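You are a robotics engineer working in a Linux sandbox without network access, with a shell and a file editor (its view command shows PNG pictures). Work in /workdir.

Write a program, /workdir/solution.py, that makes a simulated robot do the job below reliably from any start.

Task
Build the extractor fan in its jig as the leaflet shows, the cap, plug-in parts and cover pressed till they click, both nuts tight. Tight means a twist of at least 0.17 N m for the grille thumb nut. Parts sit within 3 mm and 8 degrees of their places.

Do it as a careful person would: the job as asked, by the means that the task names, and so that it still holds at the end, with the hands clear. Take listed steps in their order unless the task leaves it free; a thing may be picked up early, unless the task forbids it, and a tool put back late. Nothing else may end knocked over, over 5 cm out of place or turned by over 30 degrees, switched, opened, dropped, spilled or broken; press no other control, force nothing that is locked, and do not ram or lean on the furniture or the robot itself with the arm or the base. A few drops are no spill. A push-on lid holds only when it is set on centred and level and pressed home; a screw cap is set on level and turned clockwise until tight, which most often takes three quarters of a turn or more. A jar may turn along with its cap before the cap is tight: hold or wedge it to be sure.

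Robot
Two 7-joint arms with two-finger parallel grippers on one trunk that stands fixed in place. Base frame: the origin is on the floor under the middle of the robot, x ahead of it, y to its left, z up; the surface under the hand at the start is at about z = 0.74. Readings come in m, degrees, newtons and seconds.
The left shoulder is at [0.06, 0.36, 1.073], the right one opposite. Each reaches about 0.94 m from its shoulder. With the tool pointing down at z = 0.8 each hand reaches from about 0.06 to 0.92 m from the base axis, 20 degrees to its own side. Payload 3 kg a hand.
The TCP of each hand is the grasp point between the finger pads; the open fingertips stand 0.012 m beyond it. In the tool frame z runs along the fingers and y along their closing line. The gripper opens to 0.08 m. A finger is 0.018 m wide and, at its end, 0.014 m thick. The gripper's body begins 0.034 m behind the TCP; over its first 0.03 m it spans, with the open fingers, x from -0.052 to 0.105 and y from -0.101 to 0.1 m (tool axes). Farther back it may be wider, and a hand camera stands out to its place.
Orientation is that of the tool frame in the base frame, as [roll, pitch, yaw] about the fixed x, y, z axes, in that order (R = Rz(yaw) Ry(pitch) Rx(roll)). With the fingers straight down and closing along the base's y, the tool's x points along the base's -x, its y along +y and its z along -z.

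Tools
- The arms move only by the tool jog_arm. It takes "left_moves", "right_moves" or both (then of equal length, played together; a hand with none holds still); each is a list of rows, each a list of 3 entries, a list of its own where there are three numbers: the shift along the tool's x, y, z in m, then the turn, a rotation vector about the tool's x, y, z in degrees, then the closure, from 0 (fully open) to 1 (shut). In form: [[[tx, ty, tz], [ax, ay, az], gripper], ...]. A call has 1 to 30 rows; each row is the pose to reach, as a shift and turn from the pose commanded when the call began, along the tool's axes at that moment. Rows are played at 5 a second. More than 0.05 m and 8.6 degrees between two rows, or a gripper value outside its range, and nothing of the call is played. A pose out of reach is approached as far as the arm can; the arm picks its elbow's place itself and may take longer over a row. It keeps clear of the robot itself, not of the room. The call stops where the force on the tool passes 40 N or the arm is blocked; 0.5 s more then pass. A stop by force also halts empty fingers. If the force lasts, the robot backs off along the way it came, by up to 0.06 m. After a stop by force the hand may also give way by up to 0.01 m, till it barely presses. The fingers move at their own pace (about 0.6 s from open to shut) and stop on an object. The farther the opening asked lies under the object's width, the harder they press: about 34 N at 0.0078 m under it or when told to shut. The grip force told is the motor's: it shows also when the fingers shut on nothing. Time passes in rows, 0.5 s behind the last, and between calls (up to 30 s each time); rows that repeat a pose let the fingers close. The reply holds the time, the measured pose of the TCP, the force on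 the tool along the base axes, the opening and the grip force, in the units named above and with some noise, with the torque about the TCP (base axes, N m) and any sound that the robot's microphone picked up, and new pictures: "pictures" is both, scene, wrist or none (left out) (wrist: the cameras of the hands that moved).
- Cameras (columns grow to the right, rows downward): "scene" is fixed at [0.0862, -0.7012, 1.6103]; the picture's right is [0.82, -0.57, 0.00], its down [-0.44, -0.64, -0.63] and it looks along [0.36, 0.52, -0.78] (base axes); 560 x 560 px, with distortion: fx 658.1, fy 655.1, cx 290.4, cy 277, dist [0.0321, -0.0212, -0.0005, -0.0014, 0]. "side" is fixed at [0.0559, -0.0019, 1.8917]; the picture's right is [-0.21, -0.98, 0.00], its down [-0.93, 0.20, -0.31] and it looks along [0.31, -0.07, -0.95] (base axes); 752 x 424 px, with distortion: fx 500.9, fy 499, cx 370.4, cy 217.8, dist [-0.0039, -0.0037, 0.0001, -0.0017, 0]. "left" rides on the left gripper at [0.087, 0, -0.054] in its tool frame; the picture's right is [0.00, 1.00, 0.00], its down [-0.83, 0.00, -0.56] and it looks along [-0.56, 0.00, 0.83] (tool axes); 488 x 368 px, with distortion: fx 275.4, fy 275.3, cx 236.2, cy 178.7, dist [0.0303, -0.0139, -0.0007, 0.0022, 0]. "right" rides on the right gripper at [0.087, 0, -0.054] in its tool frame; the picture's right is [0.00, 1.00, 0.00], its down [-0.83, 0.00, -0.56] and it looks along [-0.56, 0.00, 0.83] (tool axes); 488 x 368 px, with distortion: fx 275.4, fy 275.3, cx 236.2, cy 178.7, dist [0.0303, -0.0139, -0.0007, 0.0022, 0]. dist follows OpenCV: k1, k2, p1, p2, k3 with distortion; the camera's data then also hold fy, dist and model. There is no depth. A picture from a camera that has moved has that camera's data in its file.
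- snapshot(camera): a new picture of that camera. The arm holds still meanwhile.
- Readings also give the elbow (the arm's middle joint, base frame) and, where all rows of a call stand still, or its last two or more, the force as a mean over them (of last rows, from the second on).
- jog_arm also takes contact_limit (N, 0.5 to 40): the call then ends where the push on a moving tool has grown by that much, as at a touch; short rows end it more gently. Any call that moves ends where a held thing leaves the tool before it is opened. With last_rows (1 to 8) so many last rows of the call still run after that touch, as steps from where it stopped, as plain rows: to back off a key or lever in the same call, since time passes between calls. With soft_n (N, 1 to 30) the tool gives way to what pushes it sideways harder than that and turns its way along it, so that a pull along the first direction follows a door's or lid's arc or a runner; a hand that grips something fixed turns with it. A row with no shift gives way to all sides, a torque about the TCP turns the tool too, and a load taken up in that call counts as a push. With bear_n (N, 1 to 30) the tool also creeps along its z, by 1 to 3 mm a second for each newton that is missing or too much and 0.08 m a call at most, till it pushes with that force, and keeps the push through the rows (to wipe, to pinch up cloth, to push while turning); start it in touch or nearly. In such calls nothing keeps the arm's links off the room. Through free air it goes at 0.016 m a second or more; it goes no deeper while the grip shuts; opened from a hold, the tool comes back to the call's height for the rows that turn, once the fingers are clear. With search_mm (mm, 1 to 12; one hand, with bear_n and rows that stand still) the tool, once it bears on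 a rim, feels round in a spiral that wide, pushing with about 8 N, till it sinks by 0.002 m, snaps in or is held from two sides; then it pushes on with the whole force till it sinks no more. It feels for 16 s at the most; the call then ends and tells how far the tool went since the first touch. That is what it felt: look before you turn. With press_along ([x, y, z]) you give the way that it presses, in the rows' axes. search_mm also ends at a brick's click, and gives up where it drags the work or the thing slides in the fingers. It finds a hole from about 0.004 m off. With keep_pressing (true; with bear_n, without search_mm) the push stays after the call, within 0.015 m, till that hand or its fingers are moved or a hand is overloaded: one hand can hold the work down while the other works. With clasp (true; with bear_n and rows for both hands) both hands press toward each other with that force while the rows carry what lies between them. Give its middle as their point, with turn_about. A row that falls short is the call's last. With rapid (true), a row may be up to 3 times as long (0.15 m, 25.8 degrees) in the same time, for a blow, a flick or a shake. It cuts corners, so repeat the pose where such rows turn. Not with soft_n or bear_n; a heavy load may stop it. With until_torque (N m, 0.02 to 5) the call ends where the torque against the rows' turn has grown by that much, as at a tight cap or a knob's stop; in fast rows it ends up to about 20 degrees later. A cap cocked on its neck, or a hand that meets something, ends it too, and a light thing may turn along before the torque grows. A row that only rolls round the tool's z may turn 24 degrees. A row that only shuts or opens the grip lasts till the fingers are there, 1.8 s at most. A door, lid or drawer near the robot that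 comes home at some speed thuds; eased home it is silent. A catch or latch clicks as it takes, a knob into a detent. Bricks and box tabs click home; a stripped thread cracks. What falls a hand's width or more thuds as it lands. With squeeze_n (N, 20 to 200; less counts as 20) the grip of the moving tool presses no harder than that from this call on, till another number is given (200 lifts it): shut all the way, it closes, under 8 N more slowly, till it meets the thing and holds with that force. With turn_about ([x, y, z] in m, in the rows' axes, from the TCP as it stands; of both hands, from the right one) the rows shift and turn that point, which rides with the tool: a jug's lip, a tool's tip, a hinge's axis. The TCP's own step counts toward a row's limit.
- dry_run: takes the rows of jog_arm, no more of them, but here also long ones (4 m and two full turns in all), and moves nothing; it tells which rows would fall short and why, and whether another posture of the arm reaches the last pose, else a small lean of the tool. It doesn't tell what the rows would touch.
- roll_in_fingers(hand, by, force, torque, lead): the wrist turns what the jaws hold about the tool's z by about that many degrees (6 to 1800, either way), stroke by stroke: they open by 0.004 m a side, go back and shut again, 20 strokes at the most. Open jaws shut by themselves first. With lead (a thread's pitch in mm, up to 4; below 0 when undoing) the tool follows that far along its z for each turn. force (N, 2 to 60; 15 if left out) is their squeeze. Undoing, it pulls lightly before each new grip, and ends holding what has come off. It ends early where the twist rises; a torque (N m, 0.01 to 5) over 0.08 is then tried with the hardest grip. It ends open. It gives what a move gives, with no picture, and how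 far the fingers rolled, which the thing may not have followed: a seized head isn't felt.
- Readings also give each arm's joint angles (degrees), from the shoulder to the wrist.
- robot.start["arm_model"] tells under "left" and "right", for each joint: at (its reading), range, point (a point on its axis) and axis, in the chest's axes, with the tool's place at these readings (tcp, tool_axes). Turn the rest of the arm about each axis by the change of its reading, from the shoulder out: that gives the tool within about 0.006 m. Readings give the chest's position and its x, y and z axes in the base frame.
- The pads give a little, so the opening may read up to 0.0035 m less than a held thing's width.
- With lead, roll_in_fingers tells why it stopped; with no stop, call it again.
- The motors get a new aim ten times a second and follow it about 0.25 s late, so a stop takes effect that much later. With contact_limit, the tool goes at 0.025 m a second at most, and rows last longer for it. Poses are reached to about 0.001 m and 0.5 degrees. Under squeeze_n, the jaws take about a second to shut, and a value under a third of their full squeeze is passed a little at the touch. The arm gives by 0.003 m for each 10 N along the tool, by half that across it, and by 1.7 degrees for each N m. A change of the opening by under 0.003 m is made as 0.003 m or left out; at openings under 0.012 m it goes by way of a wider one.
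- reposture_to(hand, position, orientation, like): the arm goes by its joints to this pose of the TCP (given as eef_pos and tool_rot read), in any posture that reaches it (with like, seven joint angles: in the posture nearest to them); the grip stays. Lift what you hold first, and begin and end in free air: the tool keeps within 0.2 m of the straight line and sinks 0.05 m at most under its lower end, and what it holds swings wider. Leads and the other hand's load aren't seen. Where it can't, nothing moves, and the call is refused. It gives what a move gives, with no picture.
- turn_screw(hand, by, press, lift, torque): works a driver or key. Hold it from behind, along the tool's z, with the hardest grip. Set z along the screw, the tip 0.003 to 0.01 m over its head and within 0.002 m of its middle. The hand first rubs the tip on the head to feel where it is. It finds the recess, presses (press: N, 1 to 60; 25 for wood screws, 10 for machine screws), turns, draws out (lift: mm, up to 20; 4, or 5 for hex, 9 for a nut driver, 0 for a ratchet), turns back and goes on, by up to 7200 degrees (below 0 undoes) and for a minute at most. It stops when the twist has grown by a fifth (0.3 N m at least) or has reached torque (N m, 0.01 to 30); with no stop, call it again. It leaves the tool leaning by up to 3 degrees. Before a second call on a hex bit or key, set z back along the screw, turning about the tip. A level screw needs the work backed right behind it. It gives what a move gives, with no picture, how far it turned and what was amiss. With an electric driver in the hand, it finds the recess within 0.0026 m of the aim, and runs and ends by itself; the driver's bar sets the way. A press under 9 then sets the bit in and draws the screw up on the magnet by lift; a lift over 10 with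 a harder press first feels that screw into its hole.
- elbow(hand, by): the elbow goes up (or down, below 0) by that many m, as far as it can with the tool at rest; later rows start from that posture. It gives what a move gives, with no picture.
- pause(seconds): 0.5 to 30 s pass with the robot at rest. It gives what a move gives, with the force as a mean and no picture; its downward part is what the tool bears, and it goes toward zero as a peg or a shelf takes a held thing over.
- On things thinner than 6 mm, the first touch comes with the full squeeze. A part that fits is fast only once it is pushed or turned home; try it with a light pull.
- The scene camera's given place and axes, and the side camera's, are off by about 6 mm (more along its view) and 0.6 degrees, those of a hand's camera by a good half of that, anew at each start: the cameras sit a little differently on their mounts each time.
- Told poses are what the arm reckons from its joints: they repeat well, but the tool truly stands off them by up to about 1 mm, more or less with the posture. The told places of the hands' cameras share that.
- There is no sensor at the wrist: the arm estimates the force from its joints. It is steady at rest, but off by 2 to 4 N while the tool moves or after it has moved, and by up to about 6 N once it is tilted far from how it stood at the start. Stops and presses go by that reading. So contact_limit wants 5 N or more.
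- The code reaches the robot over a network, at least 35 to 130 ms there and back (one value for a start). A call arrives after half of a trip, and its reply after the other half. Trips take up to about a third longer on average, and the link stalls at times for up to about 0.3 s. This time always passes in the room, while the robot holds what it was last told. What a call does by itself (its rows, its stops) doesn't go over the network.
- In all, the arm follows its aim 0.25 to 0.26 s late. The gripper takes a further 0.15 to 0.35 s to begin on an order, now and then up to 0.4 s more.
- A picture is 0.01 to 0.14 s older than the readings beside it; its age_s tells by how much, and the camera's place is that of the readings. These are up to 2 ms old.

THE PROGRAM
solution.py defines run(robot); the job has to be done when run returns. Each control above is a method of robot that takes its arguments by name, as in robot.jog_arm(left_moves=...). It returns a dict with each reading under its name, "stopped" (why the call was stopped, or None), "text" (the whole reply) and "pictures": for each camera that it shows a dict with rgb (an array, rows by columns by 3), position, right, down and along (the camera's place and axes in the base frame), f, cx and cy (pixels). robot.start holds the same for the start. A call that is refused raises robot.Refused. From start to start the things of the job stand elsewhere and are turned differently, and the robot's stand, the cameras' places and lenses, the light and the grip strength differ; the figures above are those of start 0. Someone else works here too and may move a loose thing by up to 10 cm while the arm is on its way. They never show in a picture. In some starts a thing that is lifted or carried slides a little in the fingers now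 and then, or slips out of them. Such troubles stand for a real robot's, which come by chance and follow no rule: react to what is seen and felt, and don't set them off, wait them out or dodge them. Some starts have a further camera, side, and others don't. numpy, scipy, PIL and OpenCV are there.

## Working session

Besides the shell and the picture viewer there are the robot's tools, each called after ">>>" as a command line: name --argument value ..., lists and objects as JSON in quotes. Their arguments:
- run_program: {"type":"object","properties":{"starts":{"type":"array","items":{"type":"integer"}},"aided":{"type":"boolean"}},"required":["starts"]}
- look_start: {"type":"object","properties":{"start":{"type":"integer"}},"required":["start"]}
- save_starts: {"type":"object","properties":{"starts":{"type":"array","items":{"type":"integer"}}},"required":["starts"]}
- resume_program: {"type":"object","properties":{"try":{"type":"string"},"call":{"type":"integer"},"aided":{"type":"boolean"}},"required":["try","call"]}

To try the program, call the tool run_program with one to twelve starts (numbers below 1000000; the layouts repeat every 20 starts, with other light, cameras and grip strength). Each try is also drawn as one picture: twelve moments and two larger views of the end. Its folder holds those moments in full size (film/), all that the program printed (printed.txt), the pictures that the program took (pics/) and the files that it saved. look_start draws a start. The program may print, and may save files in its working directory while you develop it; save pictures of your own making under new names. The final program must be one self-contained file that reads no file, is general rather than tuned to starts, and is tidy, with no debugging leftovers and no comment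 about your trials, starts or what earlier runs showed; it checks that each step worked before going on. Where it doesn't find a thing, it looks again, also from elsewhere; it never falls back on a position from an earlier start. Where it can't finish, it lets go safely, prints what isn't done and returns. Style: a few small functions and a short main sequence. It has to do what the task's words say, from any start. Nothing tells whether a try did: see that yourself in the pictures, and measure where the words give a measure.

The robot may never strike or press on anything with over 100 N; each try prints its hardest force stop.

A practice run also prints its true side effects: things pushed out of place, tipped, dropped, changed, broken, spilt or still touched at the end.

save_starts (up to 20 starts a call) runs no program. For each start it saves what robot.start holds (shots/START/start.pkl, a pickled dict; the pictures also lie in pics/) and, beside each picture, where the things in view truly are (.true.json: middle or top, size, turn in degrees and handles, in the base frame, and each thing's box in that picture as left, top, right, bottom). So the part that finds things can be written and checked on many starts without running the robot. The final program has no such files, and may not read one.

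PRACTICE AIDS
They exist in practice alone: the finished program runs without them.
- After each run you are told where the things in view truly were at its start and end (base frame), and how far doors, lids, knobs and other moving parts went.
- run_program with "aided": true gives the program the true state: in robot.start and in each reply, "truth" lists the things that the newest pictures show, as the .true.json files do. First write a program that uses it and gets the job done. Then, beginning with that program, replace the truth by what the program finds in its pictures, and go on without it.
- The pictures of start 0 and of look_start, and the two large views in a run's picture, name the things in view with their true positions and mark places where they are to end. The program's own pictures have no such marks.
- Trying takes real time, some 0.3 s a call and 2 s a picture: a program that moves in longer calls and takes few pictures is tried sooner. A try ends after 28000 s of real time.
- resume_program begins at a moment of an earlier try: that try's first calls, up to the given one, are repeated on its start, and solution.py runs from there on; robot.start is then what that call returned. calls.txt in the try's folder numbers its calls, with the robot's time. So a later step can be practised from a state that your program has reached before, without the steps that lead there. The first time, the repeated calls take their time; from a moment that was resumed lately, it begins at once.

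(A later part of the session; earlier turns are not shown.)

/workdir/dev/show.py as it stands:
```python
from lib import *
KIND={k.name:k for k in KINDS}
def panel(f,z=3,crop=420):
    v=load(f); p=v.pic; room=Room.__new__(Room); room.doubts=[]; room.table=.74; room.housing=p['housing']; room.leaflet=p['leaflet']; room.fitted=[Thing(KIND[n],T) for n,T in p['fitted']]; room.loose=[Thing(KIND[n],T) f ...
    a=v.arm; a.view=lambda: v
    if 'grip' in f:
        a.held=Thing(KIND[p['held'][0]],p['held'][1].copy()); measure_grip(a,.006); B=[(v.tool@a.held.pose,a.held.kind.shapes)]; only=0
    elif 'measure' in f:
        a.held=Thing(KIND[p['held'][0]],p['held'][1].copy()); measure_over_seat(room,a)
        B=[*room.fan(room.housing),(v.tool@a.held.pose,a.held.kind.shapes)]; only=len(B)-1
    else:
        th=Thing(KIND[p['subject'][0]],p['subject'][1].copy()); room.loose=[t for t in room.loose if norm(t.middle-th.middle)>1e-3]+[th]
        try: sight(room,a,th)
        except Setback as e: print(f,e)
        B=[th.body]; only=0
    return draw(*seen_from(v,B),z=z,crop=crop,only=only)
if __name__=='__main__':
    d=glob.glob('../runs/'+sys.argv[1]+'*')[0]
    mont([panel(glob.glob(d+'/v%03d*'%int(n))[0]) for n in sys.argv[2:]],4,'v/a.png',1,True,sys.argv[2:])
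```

```bash
cd /workdir && cat src/h_handling.py src/i_fitting.py; cat dev/wrap.py dev/x6.py dev/x3.py dev/ed.py
```

```text
# ---------------------------------------------------------------- handling parts on the table

SLACK = 10 * MM  # by so much the fingers open wider than the part that they go round


def fitting_plans(room, thing, seat):
    """Grasps from straight above with which an upright thing can go to its seat."""
    height, width = MM * np.array(thing.kind.grip)
    return [Plan(arm, thing.pose @ tool((0, 0, height), turn), width + SLACK, [room.housing @ seat @ tool((0, 0, height), spin)], -0.02 * rank)
            for (rank, spin), arm, turn in product(enumerate(thing.kind.spins), room.arms, range(0, 360, 15))
            if not thing.kind.period or (spin - turn) % thing.kind.period == 0]


def span(thing, T):
    """The width of as much of the thing as stands between fingers at T."""
    points = carry(thing.pose, thing.kind.points)
    between = points[:, 2] >= min(T[2, 3] - 12 * MM, points[:, 2].max())
    return np.ptp(carry(inv(T), points[between])[:, 1])


def tipping_plans(room, thing):
    """Grasps that lean toward the top end of a thing, so that the hand can swing it a quarter turn up."""
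    top = thing.pose[:3, 2]
    lying = abs(top[2]) < 0.5
    lead = 21 * MM if lying and thing.kind.size[2] > 0.02 else 16.5 * MM
    plans = []
    for end in [top] if lying else [sign * thing.pose[:3, axis] for sign in (1, -1) for axis in (0, 1)]:
        foot = thing.middle - end * np.ptp(carry(thing.pose, thing.kind.points) @ end) / 2
        T = tool([*(foot + lead * end)[:2], max(TABLE + 16.5 * MM, foot[2] + 5 * MM)], heading(-end), -30)
        plans += [Plan(arm, T, span(thing, T) + SLACK) for arm in room.arms]
    return plans


def shifting_plans(room, thing, cramped):
    """Grasps with which the thing can be carried elsewhere as it lies. Cramped ones may be askew, high or off its middle."""
    kind = thing.kind
    tips = TABLE + MM * (kind.grip[0] - 12 if thing.upright else 2.5)
    yaw = heading(thing.pose[:, 0 if abs(thing.pose[2, 2]) > 0.5 else 2])
    square = 90 if kind.lettered or kind is COVER or abs(thing.pose[2, 2]) < 0.5 else 15
    variants = product((0, -8, 8, -16, 16, -24, 24), (0, 3 * MM), MM * np.array([0, -4, 4, -7, 7])) if cramped else [(0, 0, 0)]
    plans = []
    for (skew, rise, aside), pitch, turn in product(variants, (0, 10, -10, 20, -20, 30, -30, 45), range(0, 360, square)):
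        if square > 15 or not skew:
            T = tool(thing.middle, yaw + turn + skew, pitch) @ shift(x=aside, z=-5 * MM)
            T[2, 3] += tips + rise - carry(T, box(18, 0, 12))[:, 2].min()
            bonus = -abs(pitch) / 600 - abs(skew) / 100 - 20 * (rise + abs(aside))
            plans += [Plan(arm, T, span(thing, T) + SLACK, (), bonus) for arm in room.arms if span(thing, T) < 0.06]
    return plans


def sliding_plan(room, thing):
    """A way to draw a flat thing by its top, with shut fingers, to where there is more room."""
    points, relief = carry(thing.pose, thing.kind.points), room.relief(thing)
    space, taken = room.space(relief), grown(relief, 1) > 0
    moves = [carry(pose(yaw=yaw), [length, 0, 0]) for yaw in range(0, 360, 15) for length in (0.03, 0.06, 0.1, 0.14)]
    moves = [m for m in moves if not taken[footprint(np.r_[points, points + m])].any()]
    top = [*thing.middle[:2], points[:, 2].max() + 12 * MM]
    for move in sorted(moves, key=lambda m: -value_at(space, thing.middle + m))[:30 * (np.ptp(points, axis=0).argmin() == 2)]:
        plans = [Plan(arm, tool(top, yaw, pitch), 0, [tool(top + move, yaw, pitch)], -abs(pitch) / 30)
                 for pitch, yaw, arm in product((0, 10, -10), range(0, 360, 10), room.arms)]
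        plan = room.choose(plans, thing, move)
        if plan:
            return plan
    return None


def approach(room, plan, thing):
    """Hovers over the planned grasp and measures the thing. Returns the grasp as it now lies, and the view."""
    grip = inv(thing.pose) @ plan.at
    plan.arm.opening = plan.opening
    room.tried.append(plan)
    room.travel(plan.arm, shift(z=HOVER) @ plan.at)
    view = sight(room, plan.arm, thing)
    return thing.pose @ grip, view


def take(room, arm, thing, grasp, to_fit=False):
    """Goes down to the grasp from over it and shuts the fingers on the thing. To be fitted, it must be of just the right width."""
    kind, width = thing.kind, span(thing, grasp)
    low, high = MM * (kind.grip[1] + np.array([-2.5, 2.5])) if to_fit else (min(width, *kind.size) - 4 * MM, width + 4 * MM)
    arm.go(shift(z=0.025) @ grasp)
    if arm.feel(grasp, 0.005):
        raise Setback(f"the hand met something on its way to the {kind.name}")
    arm.set_fingers(0)
    if not low < arm.width < high:
        arm.set_fingers(width + SLACK)
        room.doubts.append(thing)
        raise Setback(f"the fingers missed the {kind.name}")
    arm.held, arm.pitch = Thing(kind, inv(arm.pose) @ thing.pose), pitch_of(grasp)
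    arm.held.pose[1, 3] -= arm.held.middle[1]
    room.loose.remove(thing)
    room.tried.clear()
    measure_grip(arm, 1.5 * MM if to_fit else 6 * MM)


def let_go(arm, slack=SLACK):
    arm.held = None
    arm.set_fingers(arm.width + slack)


def set_down(room, arm, pitch, ways=()):
    """Puts the held thing on a free spot, with the hand pitched so. Returns it as it then rests.

    If it is still to be tipped, the spot should leave room for that, whichever of the ways it proves to lie.
    """
    held, rate, plans = arm.held, room.judge(), []
    rest = resting(held.kind, tool(pitch=pitch) @ held.pose, np.zeros(2)).pose
    hand = rest @ inv(held.pose)
    hand[2, 3] += TABLE + MM - carry(hand, hand_points(arm.width + SLACK))[:, 2].min(initial=TABLE + MM)
    for (rank, spot), yaw in product(enumerate(room.free_spots(arm)), range(0, 360, 30)):
        there = pose([*spot, 0], yaw=yaw)
        thing, plan = Thing(held.kind, there @ rest), Plan(arm, there @ hand, arm.width + SLACK)
        if rate(plan):
            prospects = [max(map(rate, tipping_plans(room, rolled(lie_flat(thing), way)))) for way in ways]
            plans.append(plan._replace(bonus=np.mean(np.sqrt(prospects or [0])) * 3 - rank / 600))
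    plan = room.choose(plans)
    if not plan:
        raise Setback(f"there is no room to put the {held.kind.name} down")
    room.travel(arm, shift(z=0.015) @ plan.at)
    arm.feel(shift(z=-5 * MM) @ plan.at, 0.002)
    thing = lie_flat(Thing(held.kind, arm.pose @ held.pose))
    let_go(arm)
    arm.go(shift(z=0.03) @ arm.aim @ shift(z=-0.015), 0.015)
    room.loose.append(thing)
    return thing


def lie_flat(thing):
    """The thing as it comes to rest from a slight tilt."""
    up = max((sign * thing.pose[:3, axis] for sign in (1, -1) for axis in range(3)), key=lambda v: v[2])
    level = nudged(thing.pose, np.r_[0, 0, 0, np.cross(up, [0, 0, 1]) * np.degrees(1)])
    return resting(thing.kind, level, Thing(thing.kind, level).middle)


def slide(plan, thing, touch):
    """Bears lightly on the thing's top and draws it over the table."""
    arm, move = plan.arm, (plan.then[0] - plan.at)[:3, 3]
    arm.go(shift(z=0.01) @ touch)
    arm.feel(shift(z=-4 * MM) @ touch, 0.003)
    arm.play(arm.path(shift(*move) @ arm.aim, 0.007), bear_n=8, press_along=(-arm.aim[2, :3]).tolist())
    arm.ease_off()
    thing.pose = shift(*(arm.pose - touch)[:2, 3]) @ thing.pose
    arm.go(shift(z=0.03) @ arm.aim, 0.015)


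def upset(plan, grasp):
    """True if the near look has changed the grasp so much that it must be planned anew."""
    return norm(rotation_vector(grasp @ inv(plan.at))) > 15 or norm((grasp - plan.at)[:3, 3]) > 0.012


def way_aside(room, thing):
    """A plan by which the thing, as it lies, can be carried or else drawn out of a narrow place."""
    return (room.choose(shifting_plans(room, thing, False), thing) or room.choose(shifting_plans(room, thing, True), thing)
            or sliding_plan(room, thing))


def move_aside(room, plan, thing, ways):
    """Takes the thing to where there is more room. Returns it as it then rests."""
    grasp, _ = approach(room, plan, thing)
    if upset(plan, grasp):
        return thing
    if not plan.opening:
        slide(plan, thing, grasp)
        return thing
    take(room, plan.arm, thing, grasp)
    return set_down(room, plan.arm, plan.arm.pitch, [way for way in ways if not rolled(thing, way).upright])


def make_room(room, thing, ways):
    """Moves the thing aside or, if no hand gets at it, one of its neighbours. Returns it as it then rests."""
    near = [other for other in room.loose if norm(other.middle - thing.middle) < 0.1 + other.kind.size[0] / 2]
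    for other in sorted(near, key=lambda other: norm(other.middle - thing.middle)):
        plan = way_aside(room, other)
        if plan and other is thing:
            return move_aside(room, plan, thing, ways)
        if plan:
            move_aside(room, plan, other, other.kind.ways)
            return thing
    room.doubts.append(thing)
    raise Setback(f"no hand gets at the {thing.kind.name}")


def clear_round_jig(room):
    """While the fan is still low, moves aside the parts that it would later shield from the hands."""
    for thing in list(room.loose):
        later = copy(room)
        later.loose, later.fitted = [], [Thing(*step) for step in takewhile(lambda step: step[0] is not thing.kind, STEPS)]
        if not any(map(later.judge(), shifting_plans(room, thing, False))):
            plan = room.choose(shifting_plans(room, thing, False), thing)
            if plan:
                move_aside(room, plan, thing, thing.kind.ways)


def fetch(room, thing, seat):
    """Gets the thing upright into a hand. Returns that arm and the thing's pose once fitted, in the housing's frame."""
    kind = thing.kind
    ways = kind.ways  # those that may still bring its lettered end to its top
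    for _ in range(14):
        for way in sorted(ways, key=lambda way: rolled(thing, way).inverted):
            trial = rolled(thing, way)
            plan = room.choose(fitting_plans(room, trial, seat) if trial.upright else tipping_plans(room, trial), thing)
            if plan:
                break
        else:
            thing = make_room(room, thing, ways)
            continue
        thing.pose, ways = trial.pose, [(other - way) % 360 for other in ways]
        grasp, view = approach(room, plan, thing)
        if upset(plan, grasp):
            ways = kind.ways
        elif kind.lettered and not thing.inverted and not lettering(view, thing) > 1:
            ways = [other for other in ways if other] or kind.ways
        else:
            take(room, plan.arm, thing, grasp, thing.upright)
            if thing.upright:
                return plan.arm, inv(room.housing) @ plan.then[0] @ inv(grasp) @ thing.pose
            thing, ways = set_down(room, plan.arm, 52, [0] * thing.inverted), kind.ways
    raise Setback(f"the {kind.name} could not be stood upright")


# ---------------------------------------------------------------- fitting parts

def on_both_studs(room, arm, fitted):
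    """False if an ear of the held grille has gone down beside its stud."""
    measure_over_seat(room, arm)
    misses = carry(arm.pose @ arm.held.pose - room.housing @ fitted, MM * np.outer(EARS, [1, 0, 0]))
    return norm(misses[:, :2], axis=1).max() < 5 * MM


def set_in(room, arm, fitted):
    """Lowers the held part into its seat and pushes it in."""
    kind = arm.held.kind

    def goal(height):
        return shift(z=height * MM) @ room.housing @ fitted @ inv(arm.held.pose)

    def entered():
        return arm.pose[2, 3] < goal(kind.entry - 5)[2, 3]

    room.travel(arm, goal(kind.entry + 12))
    for attempt in range(3):
        measure_over_seat(room, arm)
        arm.go(goal(kind.entry + 5), 0.004)
        arm.clicked = False
        arm.feel(goal(-4), 0.003)
        if not entered():
            arm.search(max(kind.push, 10))
        arm.bear(kind.push)
        if kind.lettered and not arm.clicked and attempt:
            arm.shove()
        went_in = arm.clicked or entered() and not kind.lettered  # a block that tips over on the rim sinks too
        arm.ease_off()
        if went_in and (kind is not GRILLE or on_both_studs(room, arm, fitted)):
            return
        arm.go(goal(kind.entry + 12), 0.005)
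    raise Setback(f"the {kind.name} would not go in")


def press_home(room, arm, thing):
    """Presses on a part's top with the fingertips, and gauges its height with them."""
    kind = thing.kind
    touch = tool(carry(room.housing @ thing.pose, [0, 0, kind.size[2] + 12 * MM]), yaw_of(arm.aim))
    arm.go(shift(z=max(touch[2, 3] + 0.012 - arm.aim[2, 3], 0.02)) @ arm.aim, 0.015)
    arm.set_fingers(kind.bore * MM)
    if arm.width > (kind.bore + 3) * MM:
        raise Stuck(f"the {kind.name} stands far too high")
    arm.go(shift(z=0.01) @ touch, 0.015)
    arm.feel(shift(z=-4 * MM) @ touch, 0.003)
    arm.bear(kind.push)
    if kind.push > 20 and (arm.pose - touch)[2, 3] > 1.5 * MM or kind.clicks and not arm.clicked:
        arm.shove()
    gap = (arm.pose - touch)[2, 3]
    arm.ease_off()
    arm.go(shift(z=0.02) @ touch, 0.015)
    if gap < -3 * MM:
        raise Setback(f"the {kind.name} is not in its place")
    if gap > 3 * MM:
        raise Stuck(f"the {kind.name} stands {gap / MM:.0f} mm too high")


def tighten(arm):
    """Screws the nut down. Where the fingers slip on it first, the torque asked for is eased."""
    arm.held = None
    for torque in (0.25, 0.25, 0.25, 0.22, 0.2, 0.185):
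        arm.take_in(arm.robot.roll_in_fingers(hand=arm.side, by=1800, force=15, torque=torque, lead=1.0))
        arm.aim, arm.opening = arm.pose, arm.width
        if "torque asked for" in str(arm.reply["stopped"]):
            return
    raise Stuck("a thumb nut did not come tight")


def fit_part(room, kind, seat):
    near = [thing for thing in room.loose if thing.kind is kind]
    if not near:
        raise Setback(f"the {kind.name} was not found")
    arm, fitted = fetch(room, min(near, key=lambda thing: norm(thing.middle - (room.housing @ seat)[:3, 3])), seat)
    set_in(room, arm, fitted)
    if kind is NUT:
        tighten(arm)
    else:
        let_go(arm, 5 * MM if kind.lettered else 8 * MM)
    thing = Thing(kind, fitted)
    press_home(room, arm, thing)
    room.fitted.append(thing)


def free_hands(room):
    """Takes the hands clear, and puts down whatever they still hold."""
    for arm in room.arms:
        room.park(arm)
    for arm in room.arms:
        if arm.held:
            set_down(room, arm, arm.pitch)
            room.park(arm)


def persist(room, step, *arguments):
    """Does a step. After a setback it frees the hands, looks the table over and tries again."""
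    for attempt in range(10):
        try:
            if attempt and step is not first_survey:
                free_hands(room)
                survey(room)
            return step(room, *arguments)
        except Setback as setback:
            print(f"Trying again: {setback}.")
            last = setback
    raise Stuck(last)


def run(robot):
    room = Room(robot)
    try:
        persist(room, first_survey)
        persist(room, clear_round_jig)
        for kind, seat in STEPS:
            persist(room, fit_part, kind, seat)
    except (Stuck, robot.Refused) as reason:
        print(f"Stopped: {reason}. Not fitted: {', '.join(kind.name for kind, _ in STEPS[len(room.fitted):])}.")
    with suppress(Setback, robot.Refused):
        free_hands(room)


# ======== development wrapper (logging only) ========
import sys as _sys, pickle as _pickle, time as _time, traceback as _tb
_LOG = open('log.txt', 'w')
np.set_printoptions(precision=2, suppress=True, linewidth=250)
_S = {'n': 0, 'truth': None, 'clock': 0, 'like': []}
_NAMES = {'motor': 'fan motor', 'impeller': 'fan impeller', 'spacer': 'grille spacer', 'grille': 'fan grille', 'thumb nut': 'grille thumb nut'}
def log(*a): print('%6.1f' % _S['clock'], *a, file=_LOG); _LOG.flush()
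def _extra(r):
    skip = ('left_', 'right_', 'chest', 'clock', 'truth', 'pictures', 'left joints', 'right joints', 'stops so far')
    return ' | '.join(l for l in r['text'].split('\n') if not l.startswith(skip))[:260]
def _who():
    f, names = _sys._getframe(2), []
    while f:
        n = f.f_code.co_name
        if not n.startswith(('_', '<')) and n not in ('play', 'run', 'persist', 'fit_part', 'travel'): names.append(n)
        f = f.f_back
    return '<'.join(names[:3])
_take_in = Arm.take_in
def _ti(self, reply):
    _S['clock'] = reply['clock']; s = self.side
    if 'truth' in reply and reply.get('pictures'): _S['truth'] = reply['truth']
    log('   .', s[0], '%-28s' % _who(), np.round(np.array(reply[s + '_eef_pos']) * 1000, 1), reply[s + '_tool_rot'], 'w%.1f' % (reply[s + '_width'] * 1000), 'F', reply[s + '_ft_force'], 'miss', np.round((np.array(reply[s + '_eef_pos']) - self.aim[:3, 3]) * 1000, 1), 'q', np.round(reply[s + '_joint angles']).astype(int), _extra(reply))
    return _take_in(self, reply)
Arm.take_in = _ti
_view = Arm.view
def _v(self):
    v = _view(self); _S['n'] += 1; room = _S['room']
    d = dict(self.reply['pictures'][self.side], tcp=v.tool[:3, 3], R=v.tool[:3, :3], width=self.width, side=self.side, truth=self.reply.get('truth'), mount=self.mount,
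             housing=room.housing, leaflet=room.leaflet, held=self.held and (self.held.kind.name, self.held.pose.copy()),
             loose=[(t.kind.name, t.pose.copy()) for t in room.loose], fitted=[(t.kind.name, t.pose) for t in room.fitted], subject=_S.get('subject'))
    _pickle.dump(d, open('v%03d_%s.pkl' % (_S['n'], _sys._getframe(1).f_code.co_name), 'wb'))
    return v
Arm.view = _v
_reaches = Arm.reaches
def _r(self, goals):
    dr = self.robot.dry_run; _S['dry'] = 'refused'
    def spy(**k):
        r = dr(**k); _S['dry'] = r['text'][:200].replace('\n', ' | '); return r
    self.robot.dry_run = spy
    try: ok = _reaches(self, goals)
    finally: self.robot.dry_run = dr
    goal = goals[0]
    if not ok: log('DRY no', self.side, goal[:3, 3] * 1000, 'twist %.0f pitch %.0f ease %.2f' % (self.twist(goal), np.degrees(np.arcsin(goal[2, 0])), self.ease(goal)), _S['dry'])
    return ok
Arm.reaches = _r
def _err(thing, T=None):
    c = [t for t in _S['truth'] or [] if t['name'] == _NAMES.get(thing.kind.name, thing.kind.name)]
    if not c: return ''
    m = Thing(thing.kind, thing.pose if T is None else T @ thing.pose).middle
    t = min(c, key=lambda t: norm(m - t['centre']))
    return 'err %s yaw %s tilt %s' % (np.round((m - t['centre']) * 1000, 1), t['yaw'], t['tilt'])
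_fo = fit_outlines
def fit_outlines(scenes, spread, *a):
    x, hits = _fo(scenes, spread, *a); _S['fit'] = (x * np.tile([1e3, 1e3, 1e3, 1, 1, 1], len(x) // 6), np.round(hits, 2)); _S.get('fits', []).append(round(hits[0], 2)); return x, hits
_settled = settled
def settled(*a):
    r = _settled(*a); _S['like'].append(round(r[1], 2)); return r
_sight = sight
def sight(room, arm, thing):
    _S['fits'] = []; _S['like'] = []; before = thing.middle; _S['subject'] = (thing.kind.name, thing.pose.copy())
    try: return _sight(room, arm, thing)
    finally: log('SIGHT v%03d' % _S['n'], thing.kind.name, 'like %.2f n %d' % (_S['like'][0], len(_S['like'])), 'hits', np.array(_S['fits']).reshape(-1, 5).max(1)[:2], 'up %.0f' % thing.pose[2, 2], 'moved', (thing.middle - before)[:2] * 1000, _err(thing))
_bf = best_fit
def best_fit(*a):
    x, h = _bf(*a); _S['best'] = (x * np.tile([1e3, 1e3, 1e3, 1, 1, 1], len(x) // 6), round(h, 2)); return x, h
_mos = measure_over_seat
def measure_over_seat(room, arm):
    r = _mos(room, arm); x, h = _S['best']
    log('HAND v%03d' % _S['n'], arm.held.kind.name, 'housing', _S['fit'][0][[0, 1, 2, 5]], 'held', x, 'hits', _S['fit'][1][0], h, _err(arm.held, arm.pose)); return r
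_mg = measure_grip
def measure_grip(arm, *a):
    r = _mg(arm, *a); x, h = _S['best']
    log('GRIP v%03d' % _S['n'], arm.held.kind.name, x[[0, 1, 5]], 'hit', h, _err(arm.held, arm.pose)); return r
_let = lettering
def lettering(view, thing):
    r = _let(view, thing); log('LETTER v%03d' % _S['n'], thing.kind.name, 'up %.0f' % thing.pose[2, 2], '%.3f' % r); return r
_cal = calibrate
def calibrate(room, arm, views):
    try: _cal(room, arm, views)
    finally: log('CAL', arm.side, len(views), _S['fit'], room.housing[:3, 3] * 1000)
_ts = take_stock
def take_stock(room, views):
    _ts(room, views); log('STOCK', len(room.loose), 'clutter', [np.round(c.mean(0)[:2], 2).tolist() for c in room.clutter], [(t.kind.name, *np.round(t.middle[:2], 3).tolist(), int(t.upright)) for t in room.loose])
_choose = Room.choose
def _c(self, plans, *a):
    p = _choose(self, plans, *a)
    log('PLAN', _sys._getframe(1).f_code.co_name, len(plans), p and '%s %s twist %.0f pitch %.0f ease %.2f' % (p.arm.side, p.at[:3, 3] * 1000, p.arm.twist(p.at), np.degrees(np.arcsin(p.at[2, 0])), p.arm.ease(p.at)), p and 'bonus %.2f' % p.bonus, '' if not p or not p.then else 'then ease %.2f twist %.0f' % (p.arm.ease(p.then[0]), p.arm.twist(p.then[0])))
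    return p
Room.choose = _c
_fp = fit_part
def fit_part(room, kind, seat):
    log('PART', kind.name)
    try: _fp(room, kind, seat)
    except (Setback, Stuck) as e: log('SETBACK', type(e).__name__, e); raise
_ph = press_home
def press_home(room, arm, thing, *a):
    try: return _ph(room, arm, thing, *a)
    finally: log('HOME', thing.kind.name, 'clicked', arm.clicked)
_init = Room.__init__
def _i(self, robot): _init(self, robot); _S['room'] = self
Room.__init__ = _i
_run = run
def run(robot):
    try: _run(robot)
    except Exception: log('CRASH', _tb.format_exc()); raise
    log('END', len(_S['room'].fitted))


# ======== resume with the first steps done ========
def run(robot):
    room = Room(robot); N = 6
    room.fitted = [Thing(*s) for s in STEPS[:N]]
    try:
        persist(room, first_survey)
        for kind, seat in STEPS[N:N + 2]: persist(room, fit_part, kind, seat)
        free_hands(room)
    except Exception: log('CRASH', _tb.format_exc()); raise


# ======== fault injection: each chosen part is dropped once ========
_set_in = set_in
def set_in(room, arm, fitted):
    rng, kind = _S['rng'], arm.held.kind
    log('FETCHED', kind.name, _err(arm.held, arm.pose))
    if kind in _S['drop']:
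        _S['drop'].remove(kind)
        h = rng.uniform(0.04, 0.12)
        arm.go(shift(z=h) @ arm.aim)
        arm.held = None; arm.opening = arm.width + 0.012
        d = rng.normal(size=2) * 0.02
        arm.play(arm.path(shift(*d, 0.03) @ arm.aim, 0.015) + [shift(*d, 0.03) @ arm.aim] * 2)
        arm.view()
        log('DROP', kind.name, 'from %.0f' % (h * 1000), [(t['centre'], t['tilt']) for t in _S['truth'] if t['name'] == _NAMES.get(kind.name, kind.name)])
        raise Setback('dropped on purpose')
    return _set_in(room, arm, fitted)

def run(robot):
    room = Room(robot)
    _S['rng'] = rng = np.random.default_rng(int(robot.start['right_eef_pos'][0] * 1e4))
    _S['drop'] = [k for k in KINDS if rng.random() < (0.35 if k.lettered or k in (IMPELLER, GRILLE) else 0.8)]
    try:
        persist(room, first_survey); persist(room, clear_round_jig)
        for kind, seat in STEPS:
            try: persist(room, fit_part, kind, seat)
            except Stuck as e:
                print('FAILED', kind.name, e); log('FAILED', kind.name, e)
                with suppress(Setback): free_hands(room)
                room.fitted.append(Thing(kind, seat))
                if kind is MOTOR or kind is SPACER: break
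        free_hands(room)
    except Exception: log('CRASH', _tb.format_exc()); raise
import os
os.chdir('/workdir')
def sub(p,old,new):
    s=open(p).read(); assert old in s,(p,old); open(p,'w').write(s.replace(old,new))
def between(p,a,b,new):
    s=open(p).read(); i=s.index(a); j=s.index(b,i) if b else len(s); open(p,'w').write(s[:i]+new+s[j:])
```

```bash
cd /workdir && cat dev/d42.py dev/d43.py dev/d23.py dev/d17.py; grep -E "PART|SETBACK|SIGHT|STOCK" runs/033_start165/log.txt | cut -c1-200 | tail -30; grep -E "PART|SETBACK|SIGHT|STOCK" runs/033_start152/log.txt | cut -c1-200 | tail -30
```

```text
from show import *
import multiprocessing as mp,re
cv2.setNumThreads(1)
def let2(view,thing,s):
    a,b,height=thing.kind.size
    x,y=np.meshgrid(np.linspace(-0.3,0.3,24)*min(a,.02),np.linspace(-0.33,0.33,24)*b)
    face=view.sample(view.image,carry(thing.pose,np.dstack([x,y,0*x+height])))[...,:2].mean(2)
    fine=face-cv2.GaussianBlur(face,(0,0),s) if s else face
    return 4*(fine-fine.mean(0)-fine.mean(1,keepdims=True)+fine.mean()).std()/np.sqrt(face.mean()+40)
def one(a):
    f,L=a; p=pickle.load(open(f,'rb')); k=KIND[p['subject'][0]]
    if not (k is COVER or L is not None): return
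    v=load(f); room=Room.__new__(Room); room.doubts=[]; room.housing=p['housing']; room.leaflet=p['leaflet']; room.fitted=[Thing(KIND[n],T) for n,T in p['fitted']]
    a=v.arm; a.view=lambda: v; th=Thing(k,p['subject'][1].copy()); th.pose=resting(th.kind,th.pose,th.middle).pose; room.loose=[th]; P=th.pose.copy()
    try: sight(room,a,th)
    except Setback: return
    if norm(rotation_vector(P@inv(th.pose)))>15: return
    c=[t for t in p['truth'] or [] if t['name']=='wiring cover']
    has=(c and c[0]['tilt']<20) if k is COVER else L>1
    return k.name,bool(has),[float(let2(v,th,s)) for s in (0,4,2.5,1.5)]
if __name__=='__main__':
    J=[]
    for a in sys.argv[1:]:
        for d in sorted(glob.glob('../runs/%s_start*'%a)):
            L={m[0]:float(m[1]) for m in re.findall(r'LETTER (v\d+) .* (\S+)\n',open(d+'/log.txt').read())}
            J+=[(f,L.get(f.split('/')[-1][:4])) for f in sorted(glob.glob(d+'/v*sight.pkl'))]
    with mp.Pool(2) as p: R=[r for r in p.map(one,J) if r]
    for n in sorted({r[0] for r in R}):
        U=np.array([r[2] for r in R if r[0]==n and r[1]]); D=np.array([r[2] for r in R if r[0]==n and not r[1]])
        print(n,len(U),'min lettered',U.min(0),len(D),'max blank',D.max(0))
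from d35 import *
G=take_stock.__globals__; tm=G['tint_miss']
for arg in sys.argv[1:]:
    a=arg.split(':'); d=glob.glob('../runs/%s*%s'%(a[0],a[1]))[0]
    room,V=build(d,int(a[2])); map_table(room,V); F=[room.features(v) for v in V]
    c=[t for t in truths(V) if t['name']=='wiring cover'][0]
    th,s=max((settled(g,V,F) for g in guesses(COVER,0,np.array(c['centre']),30)),key=lambda r:r[1])
    def spy(*a): r=tm(*a); print(arg,'tilt',c['tilt'],'like %.2f'%s,'colour',a[0],'light %.2f miss %.2f'%(a[1],r)); return r
    G['tint_miss']=spy; likeness(th,V,F); G['tint_miss']=tm
from show import *
# d23.py run:start:first x y  -> crops of the 12 survey views round a place
a=sys.argv[1].split(':'); P=np.array([float(sys.argv[2]),float(sys.argv[3]),0.75]); size=int(sys.argv[4]) if len(sys.argv)>4 else 120
d=glob.glob('../runs/%s*%s'%(a[0],a[1]))[0]; out=[]
for n in range(int(a[2]),int(a[2])+12):
    v=load(glob.glob(d+'/v%03d*'%n)[0]); c=v.pixels(P)
    im=cv2.getRectSubPix((255*(v.pic['rgb']/255.)**.7).astype('u1'),(size,size),tuple(map(float,c)))
    out.append(cv2.resize(im,(260,260),interpolation=cv2.INTER_CUBIC))
mont(out,6,'v/a.png',1,True,[str(k) for k in range(12)])
from show import *
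A=[a.split(':') for a in sys.argv[1:]]
mont([panel(glob.glob('../runs/%s*%s/v%03d*'%(a[0],a[1],int(a[2])))[0],z=4,crop=400) for a in A],4,'v/a.png',1,True,[':'.join(a[1:]) for a in A])
1077.7 SIGHT v122 wiring cover like 0.74 n 1 hits [0.69 0.69] up 1 moved [-0.34  0.62] 
1177.4 SETBACK Setback the wiring cover would not go in
1248.1 STOCK 6 clutter [] [('grille', 0.714, 0.357, 1), ('wiring cover', 0.507, -0.445, 1), ('thumb nut', 0.367, -0.096, 1), ('spacer', 0.549, -0.186, 0), ('thumb nut', 0.44, -0.14, 1), ('spacer', 0.6
1248.1 PART wiring cover
1263.2 SIGHT v139 wiring cover like 0.74 n 1 hits [0.68 0.7 ] up 1 moved [-1.63  0.59] 
1363.5 SETBACK Setback the wiring cover would not go in
1433.2 STOCK 6 clutter [] [('grille', 0.714, 0.357, 1), ('wiring cover', 0.504, -0.444, 1), ('thumb nut', 0.367, -0.096, 1), ('thumb nut', 0.439, -0.14, 1), ('spacer', 0.548, -0.186, 0), ('spacer', 0.
1433.2 PART wiring cover
1448.5 SIGHT v156 wiring cover like 0.74 n 1 hits [0.67 0.68] up 1 moved [-0.09 -0.02] err [-1.4 -0.1  0. ] yaw -90.0 tilt 180
1550.6 SETBACK Setback the wiring cover would not go in
1621.7 STOCK 6 clutter [] [('grille', 0.714, 0.357, 1), ('wiring cover', 0.506, -0.444, 1), ('spacer', 0.55, -0.186, 0), ('thumb nut', 0.367, -0.095, 1), ('thumb nut', 0.44, -0.14, 1), ('spacer', 0.66
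1621.7 PART wiring cover
1636.7 SIGHT v173 wiring cover like 0.74 n 1 hits [0.62 0.63] up 1 moved [-0.71  0.47] err [-1.1  0.2  0. ] yaw -90.0 tilt 180
1643.0 SETBACK Setback the wiring cover slipped out of the fingers
1700.0 STOCK 6 clutter [] [('grille', 0.714, 0.357, 1), ('wiring cover', 0.517, -0.467, 1), ('thumb nut', 0.367, -0.095, 1), ('spacer', 0.548, -0.187, 0), ('thumb nut', 0.44, -0.14, 1), ('spacer', 0.6
1700.0 PART wiring cover
1715.7 SIGHT v187 wiring cover like 0.73 n 1 hits [0.76 0.77] up 1 moved [-0.06 -0.01] err [-0.4  0.5  0. ] yaw -65.0 tilt 180
1814.0 SETBACK Setback the wiring cover would not go in
1885.3 STOCK 6 clutter [] [('grille', 0.714, 0.357, 1), ('wiring cover', 0.505, -0.443, 1), ('thumb nut', 0.367, -0.095, 1), ('spacer', 0.55, -0.186, 0), ('thumb nut', 0.44, -0.14, 1), ('spacer', 0.66
1885.3 PART wiring cover
1900.8 SIGHT v204 wiring cover like 0.74 n 1 hits [0.69 0.69] up 1 moved [-1.07  0.25] err [-1.1 -0.1 -0. ] yaw -90.0 tilt 180
1998.8 SETBACK Setback the wiring cover would not go in
2072.0 STOCK 6 clutter [] [('grille', 0.714, 0.357, 1), ('wiring cover', 0.504, -0.445, 1), ('thumb nut', 0.367, -0.096, 1), ('thumb nut', 0.439, -0.14, 1), ('spacer', 0.549, -0.186, 0), ('spacer', 0.
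2072.0 PART wiring cover
2087.6 SIGHT v221 wiring cover like 0.74 n 1 hits [0.71 0.69] up 1 moved [0.1  0.75] 
2185.4 SETBACK Setback the wiring cover would not go in
2254.7 STOCK 6 clutter [] [('grille', 0.714, 0.357, 1), ('wiring cover', 0.505, -0.445, 1), ('spacer', 0.55, -0.186, 0), ('thumb nut', 0.367, -0.096, 1), ('thumb nut', 0.439, -0.139, 1), ('spacer', 0.
2254.7 PART wiring cover
2269.6 SIGHT v238 wiring cover like 0.76 n 1 hits [0.63 0.63] up 1 moved [-0.31  0.25] err [-0.8  0.5 -0. ] yaw -90.0 tilt 180
2366.7 SETBACK Setback the wiring cover would not go in
1254.7 STOCK 6 clutter [[0.65, -0.03]] [('grille', 0.619, 0.243, 1), ('thumb nut', 0.552, -0.218, 1), ('thumb nut', 0.436, -0.386, 1), ('spacer', 0.633, -0.452, 1), ('spacer', 0.477, -0.303, 1), ('wir
1254.7 PART wiring cover
1275.2 SIGHT v131 wiring cover like 0.62 n 7 hits [0.77 0.77] up 1 moved [-0.47  0.71] err [-1.  -0.3  0. ] yaw 90.0 tilt 180
1377.8 SETBACK Setback the wiring cover would not go in
1447.3 STOCK 6 clutter [] [('grille', 0.619, 0.243, 1), ('thumb nut', 0.552, -0.218, 1), ('thumb nut', 0.436, -0.386, 1), ('spacer', 0.633, -0.452, 1), ('spacer', 0.476, -0.304, 1), ('wiring cover', 0
1447.3 PART wiring cover
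1470.8 SIGHT v148 wiring cover like 0.61 n 7 hits [0.63 0.63] up 1 moved [0.01 0.7 ] 
1569.8 SETBACK Setback the wiring cover would not go in
1641.0 STOCK 6 clutter [[0.48, -0.57]] [('grille', 0.619, 0.243, 1), ('thumb nut', 0.552, -0.218, 1), ('thumb nut', 0.436, -0.387, 1), ('spacer', 0.632, -0.451, 1), ('spacer', 0.477, -0.305, 1), ('wir
1641.0 PART wiring cover
1661.8 SIGHT v165 wiring cover like 0.78 n 1 hits [0.63 0.63] up 1 moved [-0.85 -0.03] 
1676.8 SIGHT v166 wiring cover like 0.27 n 7 hits [0.16 0.35] up 1 moved [0. 0.] err [26.6  6.   0. ] yaw 93.0 tilt 180
1676.8 SETBACK Setback the wiring cover is not where it was
1741.2 STOCK 6 clutter [[0.65, -0.03]] [('grille', 0.619, 0.243, 1), ('wiring cover', 0.503, -0.461, 1), ('thumb nut', 0.436, -0.385, 1), ('thumb nut', 0.552, -0.218, 1), ('spacer', 0.476, -0.304, 1),
1741.2 PART wiring cover
1759.0 SIGHT v179 wiring cover like 0.69 n 1 hits [0.61 0.61] up 1 moved [-0.43  0.13] err [-1.3 -0.7 -0. ] yaw 93.0 tilt 180
1862.1 SETBACK Setback the wiring cover would not go in
1922.8 STOCK 6 clutter [[0.65, -0.03]] [('grille', 0.619, 0.244, 1), ('wiring cover', 0.425, -0.445, 1), ('thumb nut', 0.552, -0.218, 1), ('spacer', 0.634, -0.452, 1), ('spacer', 0.476, -0.304, 1), ('
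1922.8 PART wiring cover
1940.5 SIGHT v196 wiring cover like 0.64 n 7 hits [0.92 0.92] up 1 moved [-0.32 -0.33] 
2043.8 SETBACK Setback the wiring cover would not go in
2111.5 STOCK 6 clutter [[0.65, -0.02]] [('grille', 0.619, 0.243, 1), ('thumb nut', 0.552, -0.218, 1), ('thumb nut', 0.435, -0.386, 1), ('spacer', 0.477, -0.303, 1), ('spacer', 0.633, -0.452, 1), ('wir
2111.5 PART wiring cover
2135.4 SIGHT v213 wiring cover like 0.62 n 7 hits [0.72 0.72] up 1 moved [0.32 0.76] 
2238.5 SETBACK Setback the wiring cover would not go in
2310.0 STOCK 6 clutter [[0.48, -0.57], [0.64, -0.03]] [('grille', 0.619, 0.243, 1), ('thumb nut', 0.552, -0.218, 1), ('thumb nut', 0.435, -0.386, 1), ('spacer', 0.633, -0.452, 1), ('spacer', 0.477, -0
2310.0 PART wiring cover
2332.4 SIGHT v230 wiring cover like 0.76 n 1 hits [0.66 0.67] up 1 moved [-0.24 -0.83] 
2347.3 SIGHT v231 wiring cover like 0.29 n 7 hits [0.34 0.36] up 1 moved [0. 0.] 
2347.3 SETBACK Setback the wiring cover is not where it was
```

```bash
cd /workdir/dev && export OMP_NUM_THREADS=1 && cat show.py | head -60; python d17.py 033:165:122 033:165:156 033:165:187 033:165:238 033:152:131 033:152:179 033:152:196 033:152:230
```

```text
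from lib import *
KIND={k.name:k for k in KINDS}
def panel(f,z=3,crop=420):
    v=load(f); p=v.pic; room=Room.__new__(Room); room.doubts=[]; room.table=.74; room.housing=p['housing']; room.leaflet=p['leaflet']; room.fitted=[Thing(KIND[n],T) for n,T in p['fitted']]; room.loose=[Thing(KIND[n],T) for n,T in p['loose']]
    a=v.arm; a.view=lambda: v
    if 'grip' in f:
        a.held=Thing(KIND[p['held'][0]],p['held'][1].copy()); measure_grip(a,.006); B=[(v.tool@a.held.pose,a.held.kind.shapes)]; only=0
    elif 'measure' in f:
        a.held=Thing(KIND[p['held'][0]],p['held'][1].copy()); measure_over_seat(room,a)
        B=[*room.fan(room.housing),(v.tool@a.held.pose,a.held.kind.shapes)]; only=len(B)-1
    else:
        th=Thing(KIND[p['subject'][0]],p['subject'][1].copy()); room.loose=[t for t in room.loose if norm(t.middle-th.middle)>1e-3]+[th]
        try: sight(room,a,th)
        except Setback as e: print(f,e)
        B=[th.body]; only=0
    return draw(*seen_from(v,B),z=z,crop=crop,only=only)
if __name__=='__main__':
    d=glob.glob('../runs/'+sys.argv[1]+'*')[0]
    mont([panel(glob.glob(d+'/v%03d*'%int(n))[0]) for n in sys.argv[2:]],4,'v/a.png',1,True,sys.argv[2:])
```

View /workdir/dev/v/a.png

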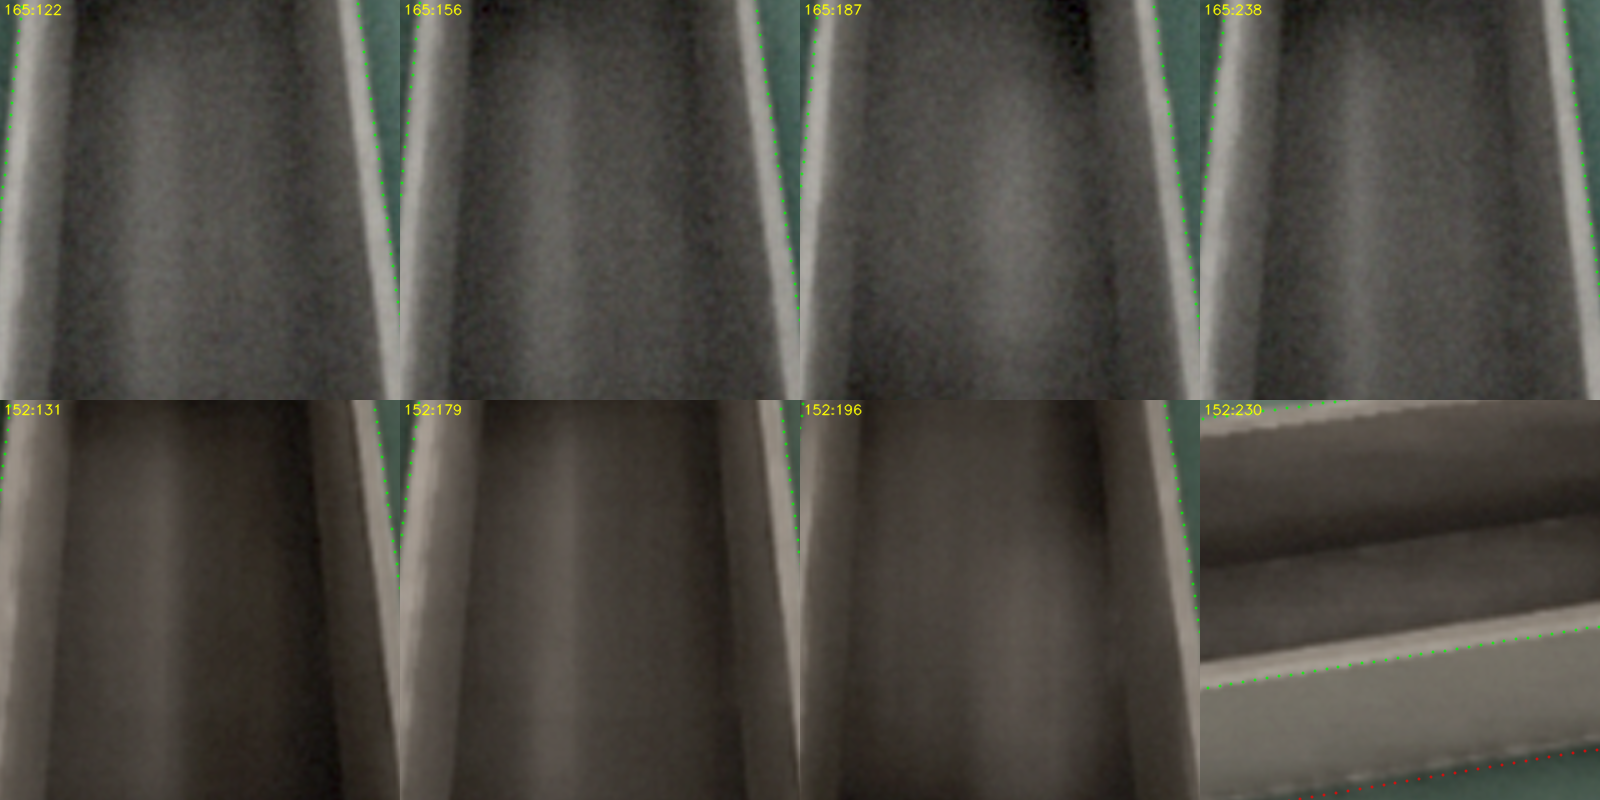

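```bash
cd /workdir && grep -n -B12 -A4 "left the tool" runs/033_start161/log.txt | cut -c1-330 | head -40; grep -c "left the tool" runs/03[013]_start*/log.txt | grep -v ":0"
```

```text
189- 301.4 GRIP v045 shaft cap [0.56 0.03 0.  ] hit 0.66 err [-0.6  0.2  0. ] yaw -22.0 tilt 0
190- 302.6    . l follow<go<route              [580.2 216.7 866.7] [180.0, -0.1, -165.3] w18.8 F [1.1, 0.1, -1.6] miss [-0.9 -0.   0.1] q [ 70  30 -54 127  38  41   4] 
191- 304.3    . l follow<route<set_in          [595.7 -24.1 865.8] [179.7, 0.1, 179.7] w18.8 F [-0.1, 0.7, -0.9] miss [ 0.1 -0.  -0.8] q [ 73  44 -43 100  37  52  14] 
192- 305.1    . l follow<go<route              [595.2 -24.2 858.8] [179.8, 0.2, 179.8] w18.8 F [-0.1, -0.5, 0.4] miss [-0.4 -0.1  0.2] q [ 73  44 -43 100  37  51  14] 
193- 305.9    . l stay<view<measure_over_seat  [595.1 -24.  858.4] [179.8, 0.1, 179.8] w18.8 F [-0.2, -0.4, 0.3] miss [-0.4  0.1 -0.2] q [ 73  44 -43 100  37  51  14] 
194- 305.9 HAND v046 shaft cap housing [0.04 0.27 0.   0.01] held [0.   0.02 0.29 0.   0.   0.  ] hits 0.91 0.66 err [-0.1  0.1 -0.5] yaw -37.0 tilt 0
195- 306.9    . l follow<go<set_in             [596.1 -23.7 851.5] [-179.9, -0.3, 179.8] w18.8 F [1.2, 0.0, -0.2] miss [ 0.5  0.1 -0.4] q [ 72  45 -42 100  38  51  13] 
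196- 308.7    . l feel<set_in                  [595.9 -24.1 838.9] [-179.9, -0.3, 179.8] w18.8 F [1.4, 0.5, 0.5] miss [ 0.3 -0.3  5. ] q [ 71  46 -41 100  38  50  13] stopped in row 6 (left hand): the force on the tool changed by as much as was asked; the commanded pose now lies on the row's line, as far along as the tool got
197- 310.9    . l stay<bear<set_in             [596.9 -24.8 834.9] [-179.9, 0.1, 179.9] w18.5 F [-5.0, 4.4, 30.1] miss [ 1.3 -1.  -4. ] q [ 71  46 -40  99  38  49  13] heard: snap
198- 313.1    . l stay<bear<set_in             [596.9 -24.9 834.9] [-179.9, 0.1, 179.8] w18.5 F [-4.9, 4.2, 30.0] miss [ 1.3 -1.1 -4. ] q [ 71  46 -40  99  38  49  13] 
199- 315.2    . l stay<ease_off<set_in         [595.7 -24.1 835.3] [-179.9, -0.2, 179.8] w18.5 F [1.8, -1.4, 1.6] miss [ 0.1 -0.3 -3.6] q [ 71  46 -40 100  38  49  13] 
200- 316.8    . l stay<set_fingers<let_go      [595.3 -24.6 833.8] [-179.9, -0.2, 179.8] w27.2 F [1.5, -1.7, -0.4] miss [-0.3 -0.8 -1.5] q [ 71  46 -40 100  38  49  13] 
201: 317.8    . l follow<go<press_home         [595.6 -23.7 855.9] [-180.0, -0.2, 179.8] w26.0 F [0.7, -0.7, -1.6] miss [-0.   0.1 -5.1] q [ 72  44 -41 100  36  50  14] stopped in row 2 (left hand): the held thing left the tool; the commanded pose is now the measured one
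202- 317.8 HOME shaft cap clicked True
203- 317.8 SETBACK Setback the left hand was stopped on its way
204- 318.5    . l follow<go<route              [595.3 -23.8 863.8] [-180.0, -0.2, 179.8] w26.0 F [0.9, 0.0, -2.3] miss [-0.3 -0.1 -0.2] q [ 72  43 -42 100  36  51  14] 
205- 322.7    . l follow<route<park            [ 450.3  541.  1099.3] [-179.9, 0.0, 179.8] w26.0 F [1.5, -1.3, -2.5] miss [ 0.3  1.  -0.7] q [ 39 -40 -54 135 -33  74   2] 
runs/030_start139/log.txt:1
runs/030_start143/log.txt:3
runs/030_start147/log.txt:4
runs/031_start149/log.txt:4
runs/031_start151/log.txt:1
runs/031_start159/log.txt:1
runs/033_start152/log.txt:3
runs/033_start161/log.txt:1
runs/033_start164/log.txt:1
runs/033_start165/log.txt:4
runs/033_start168/log.txt:1
```

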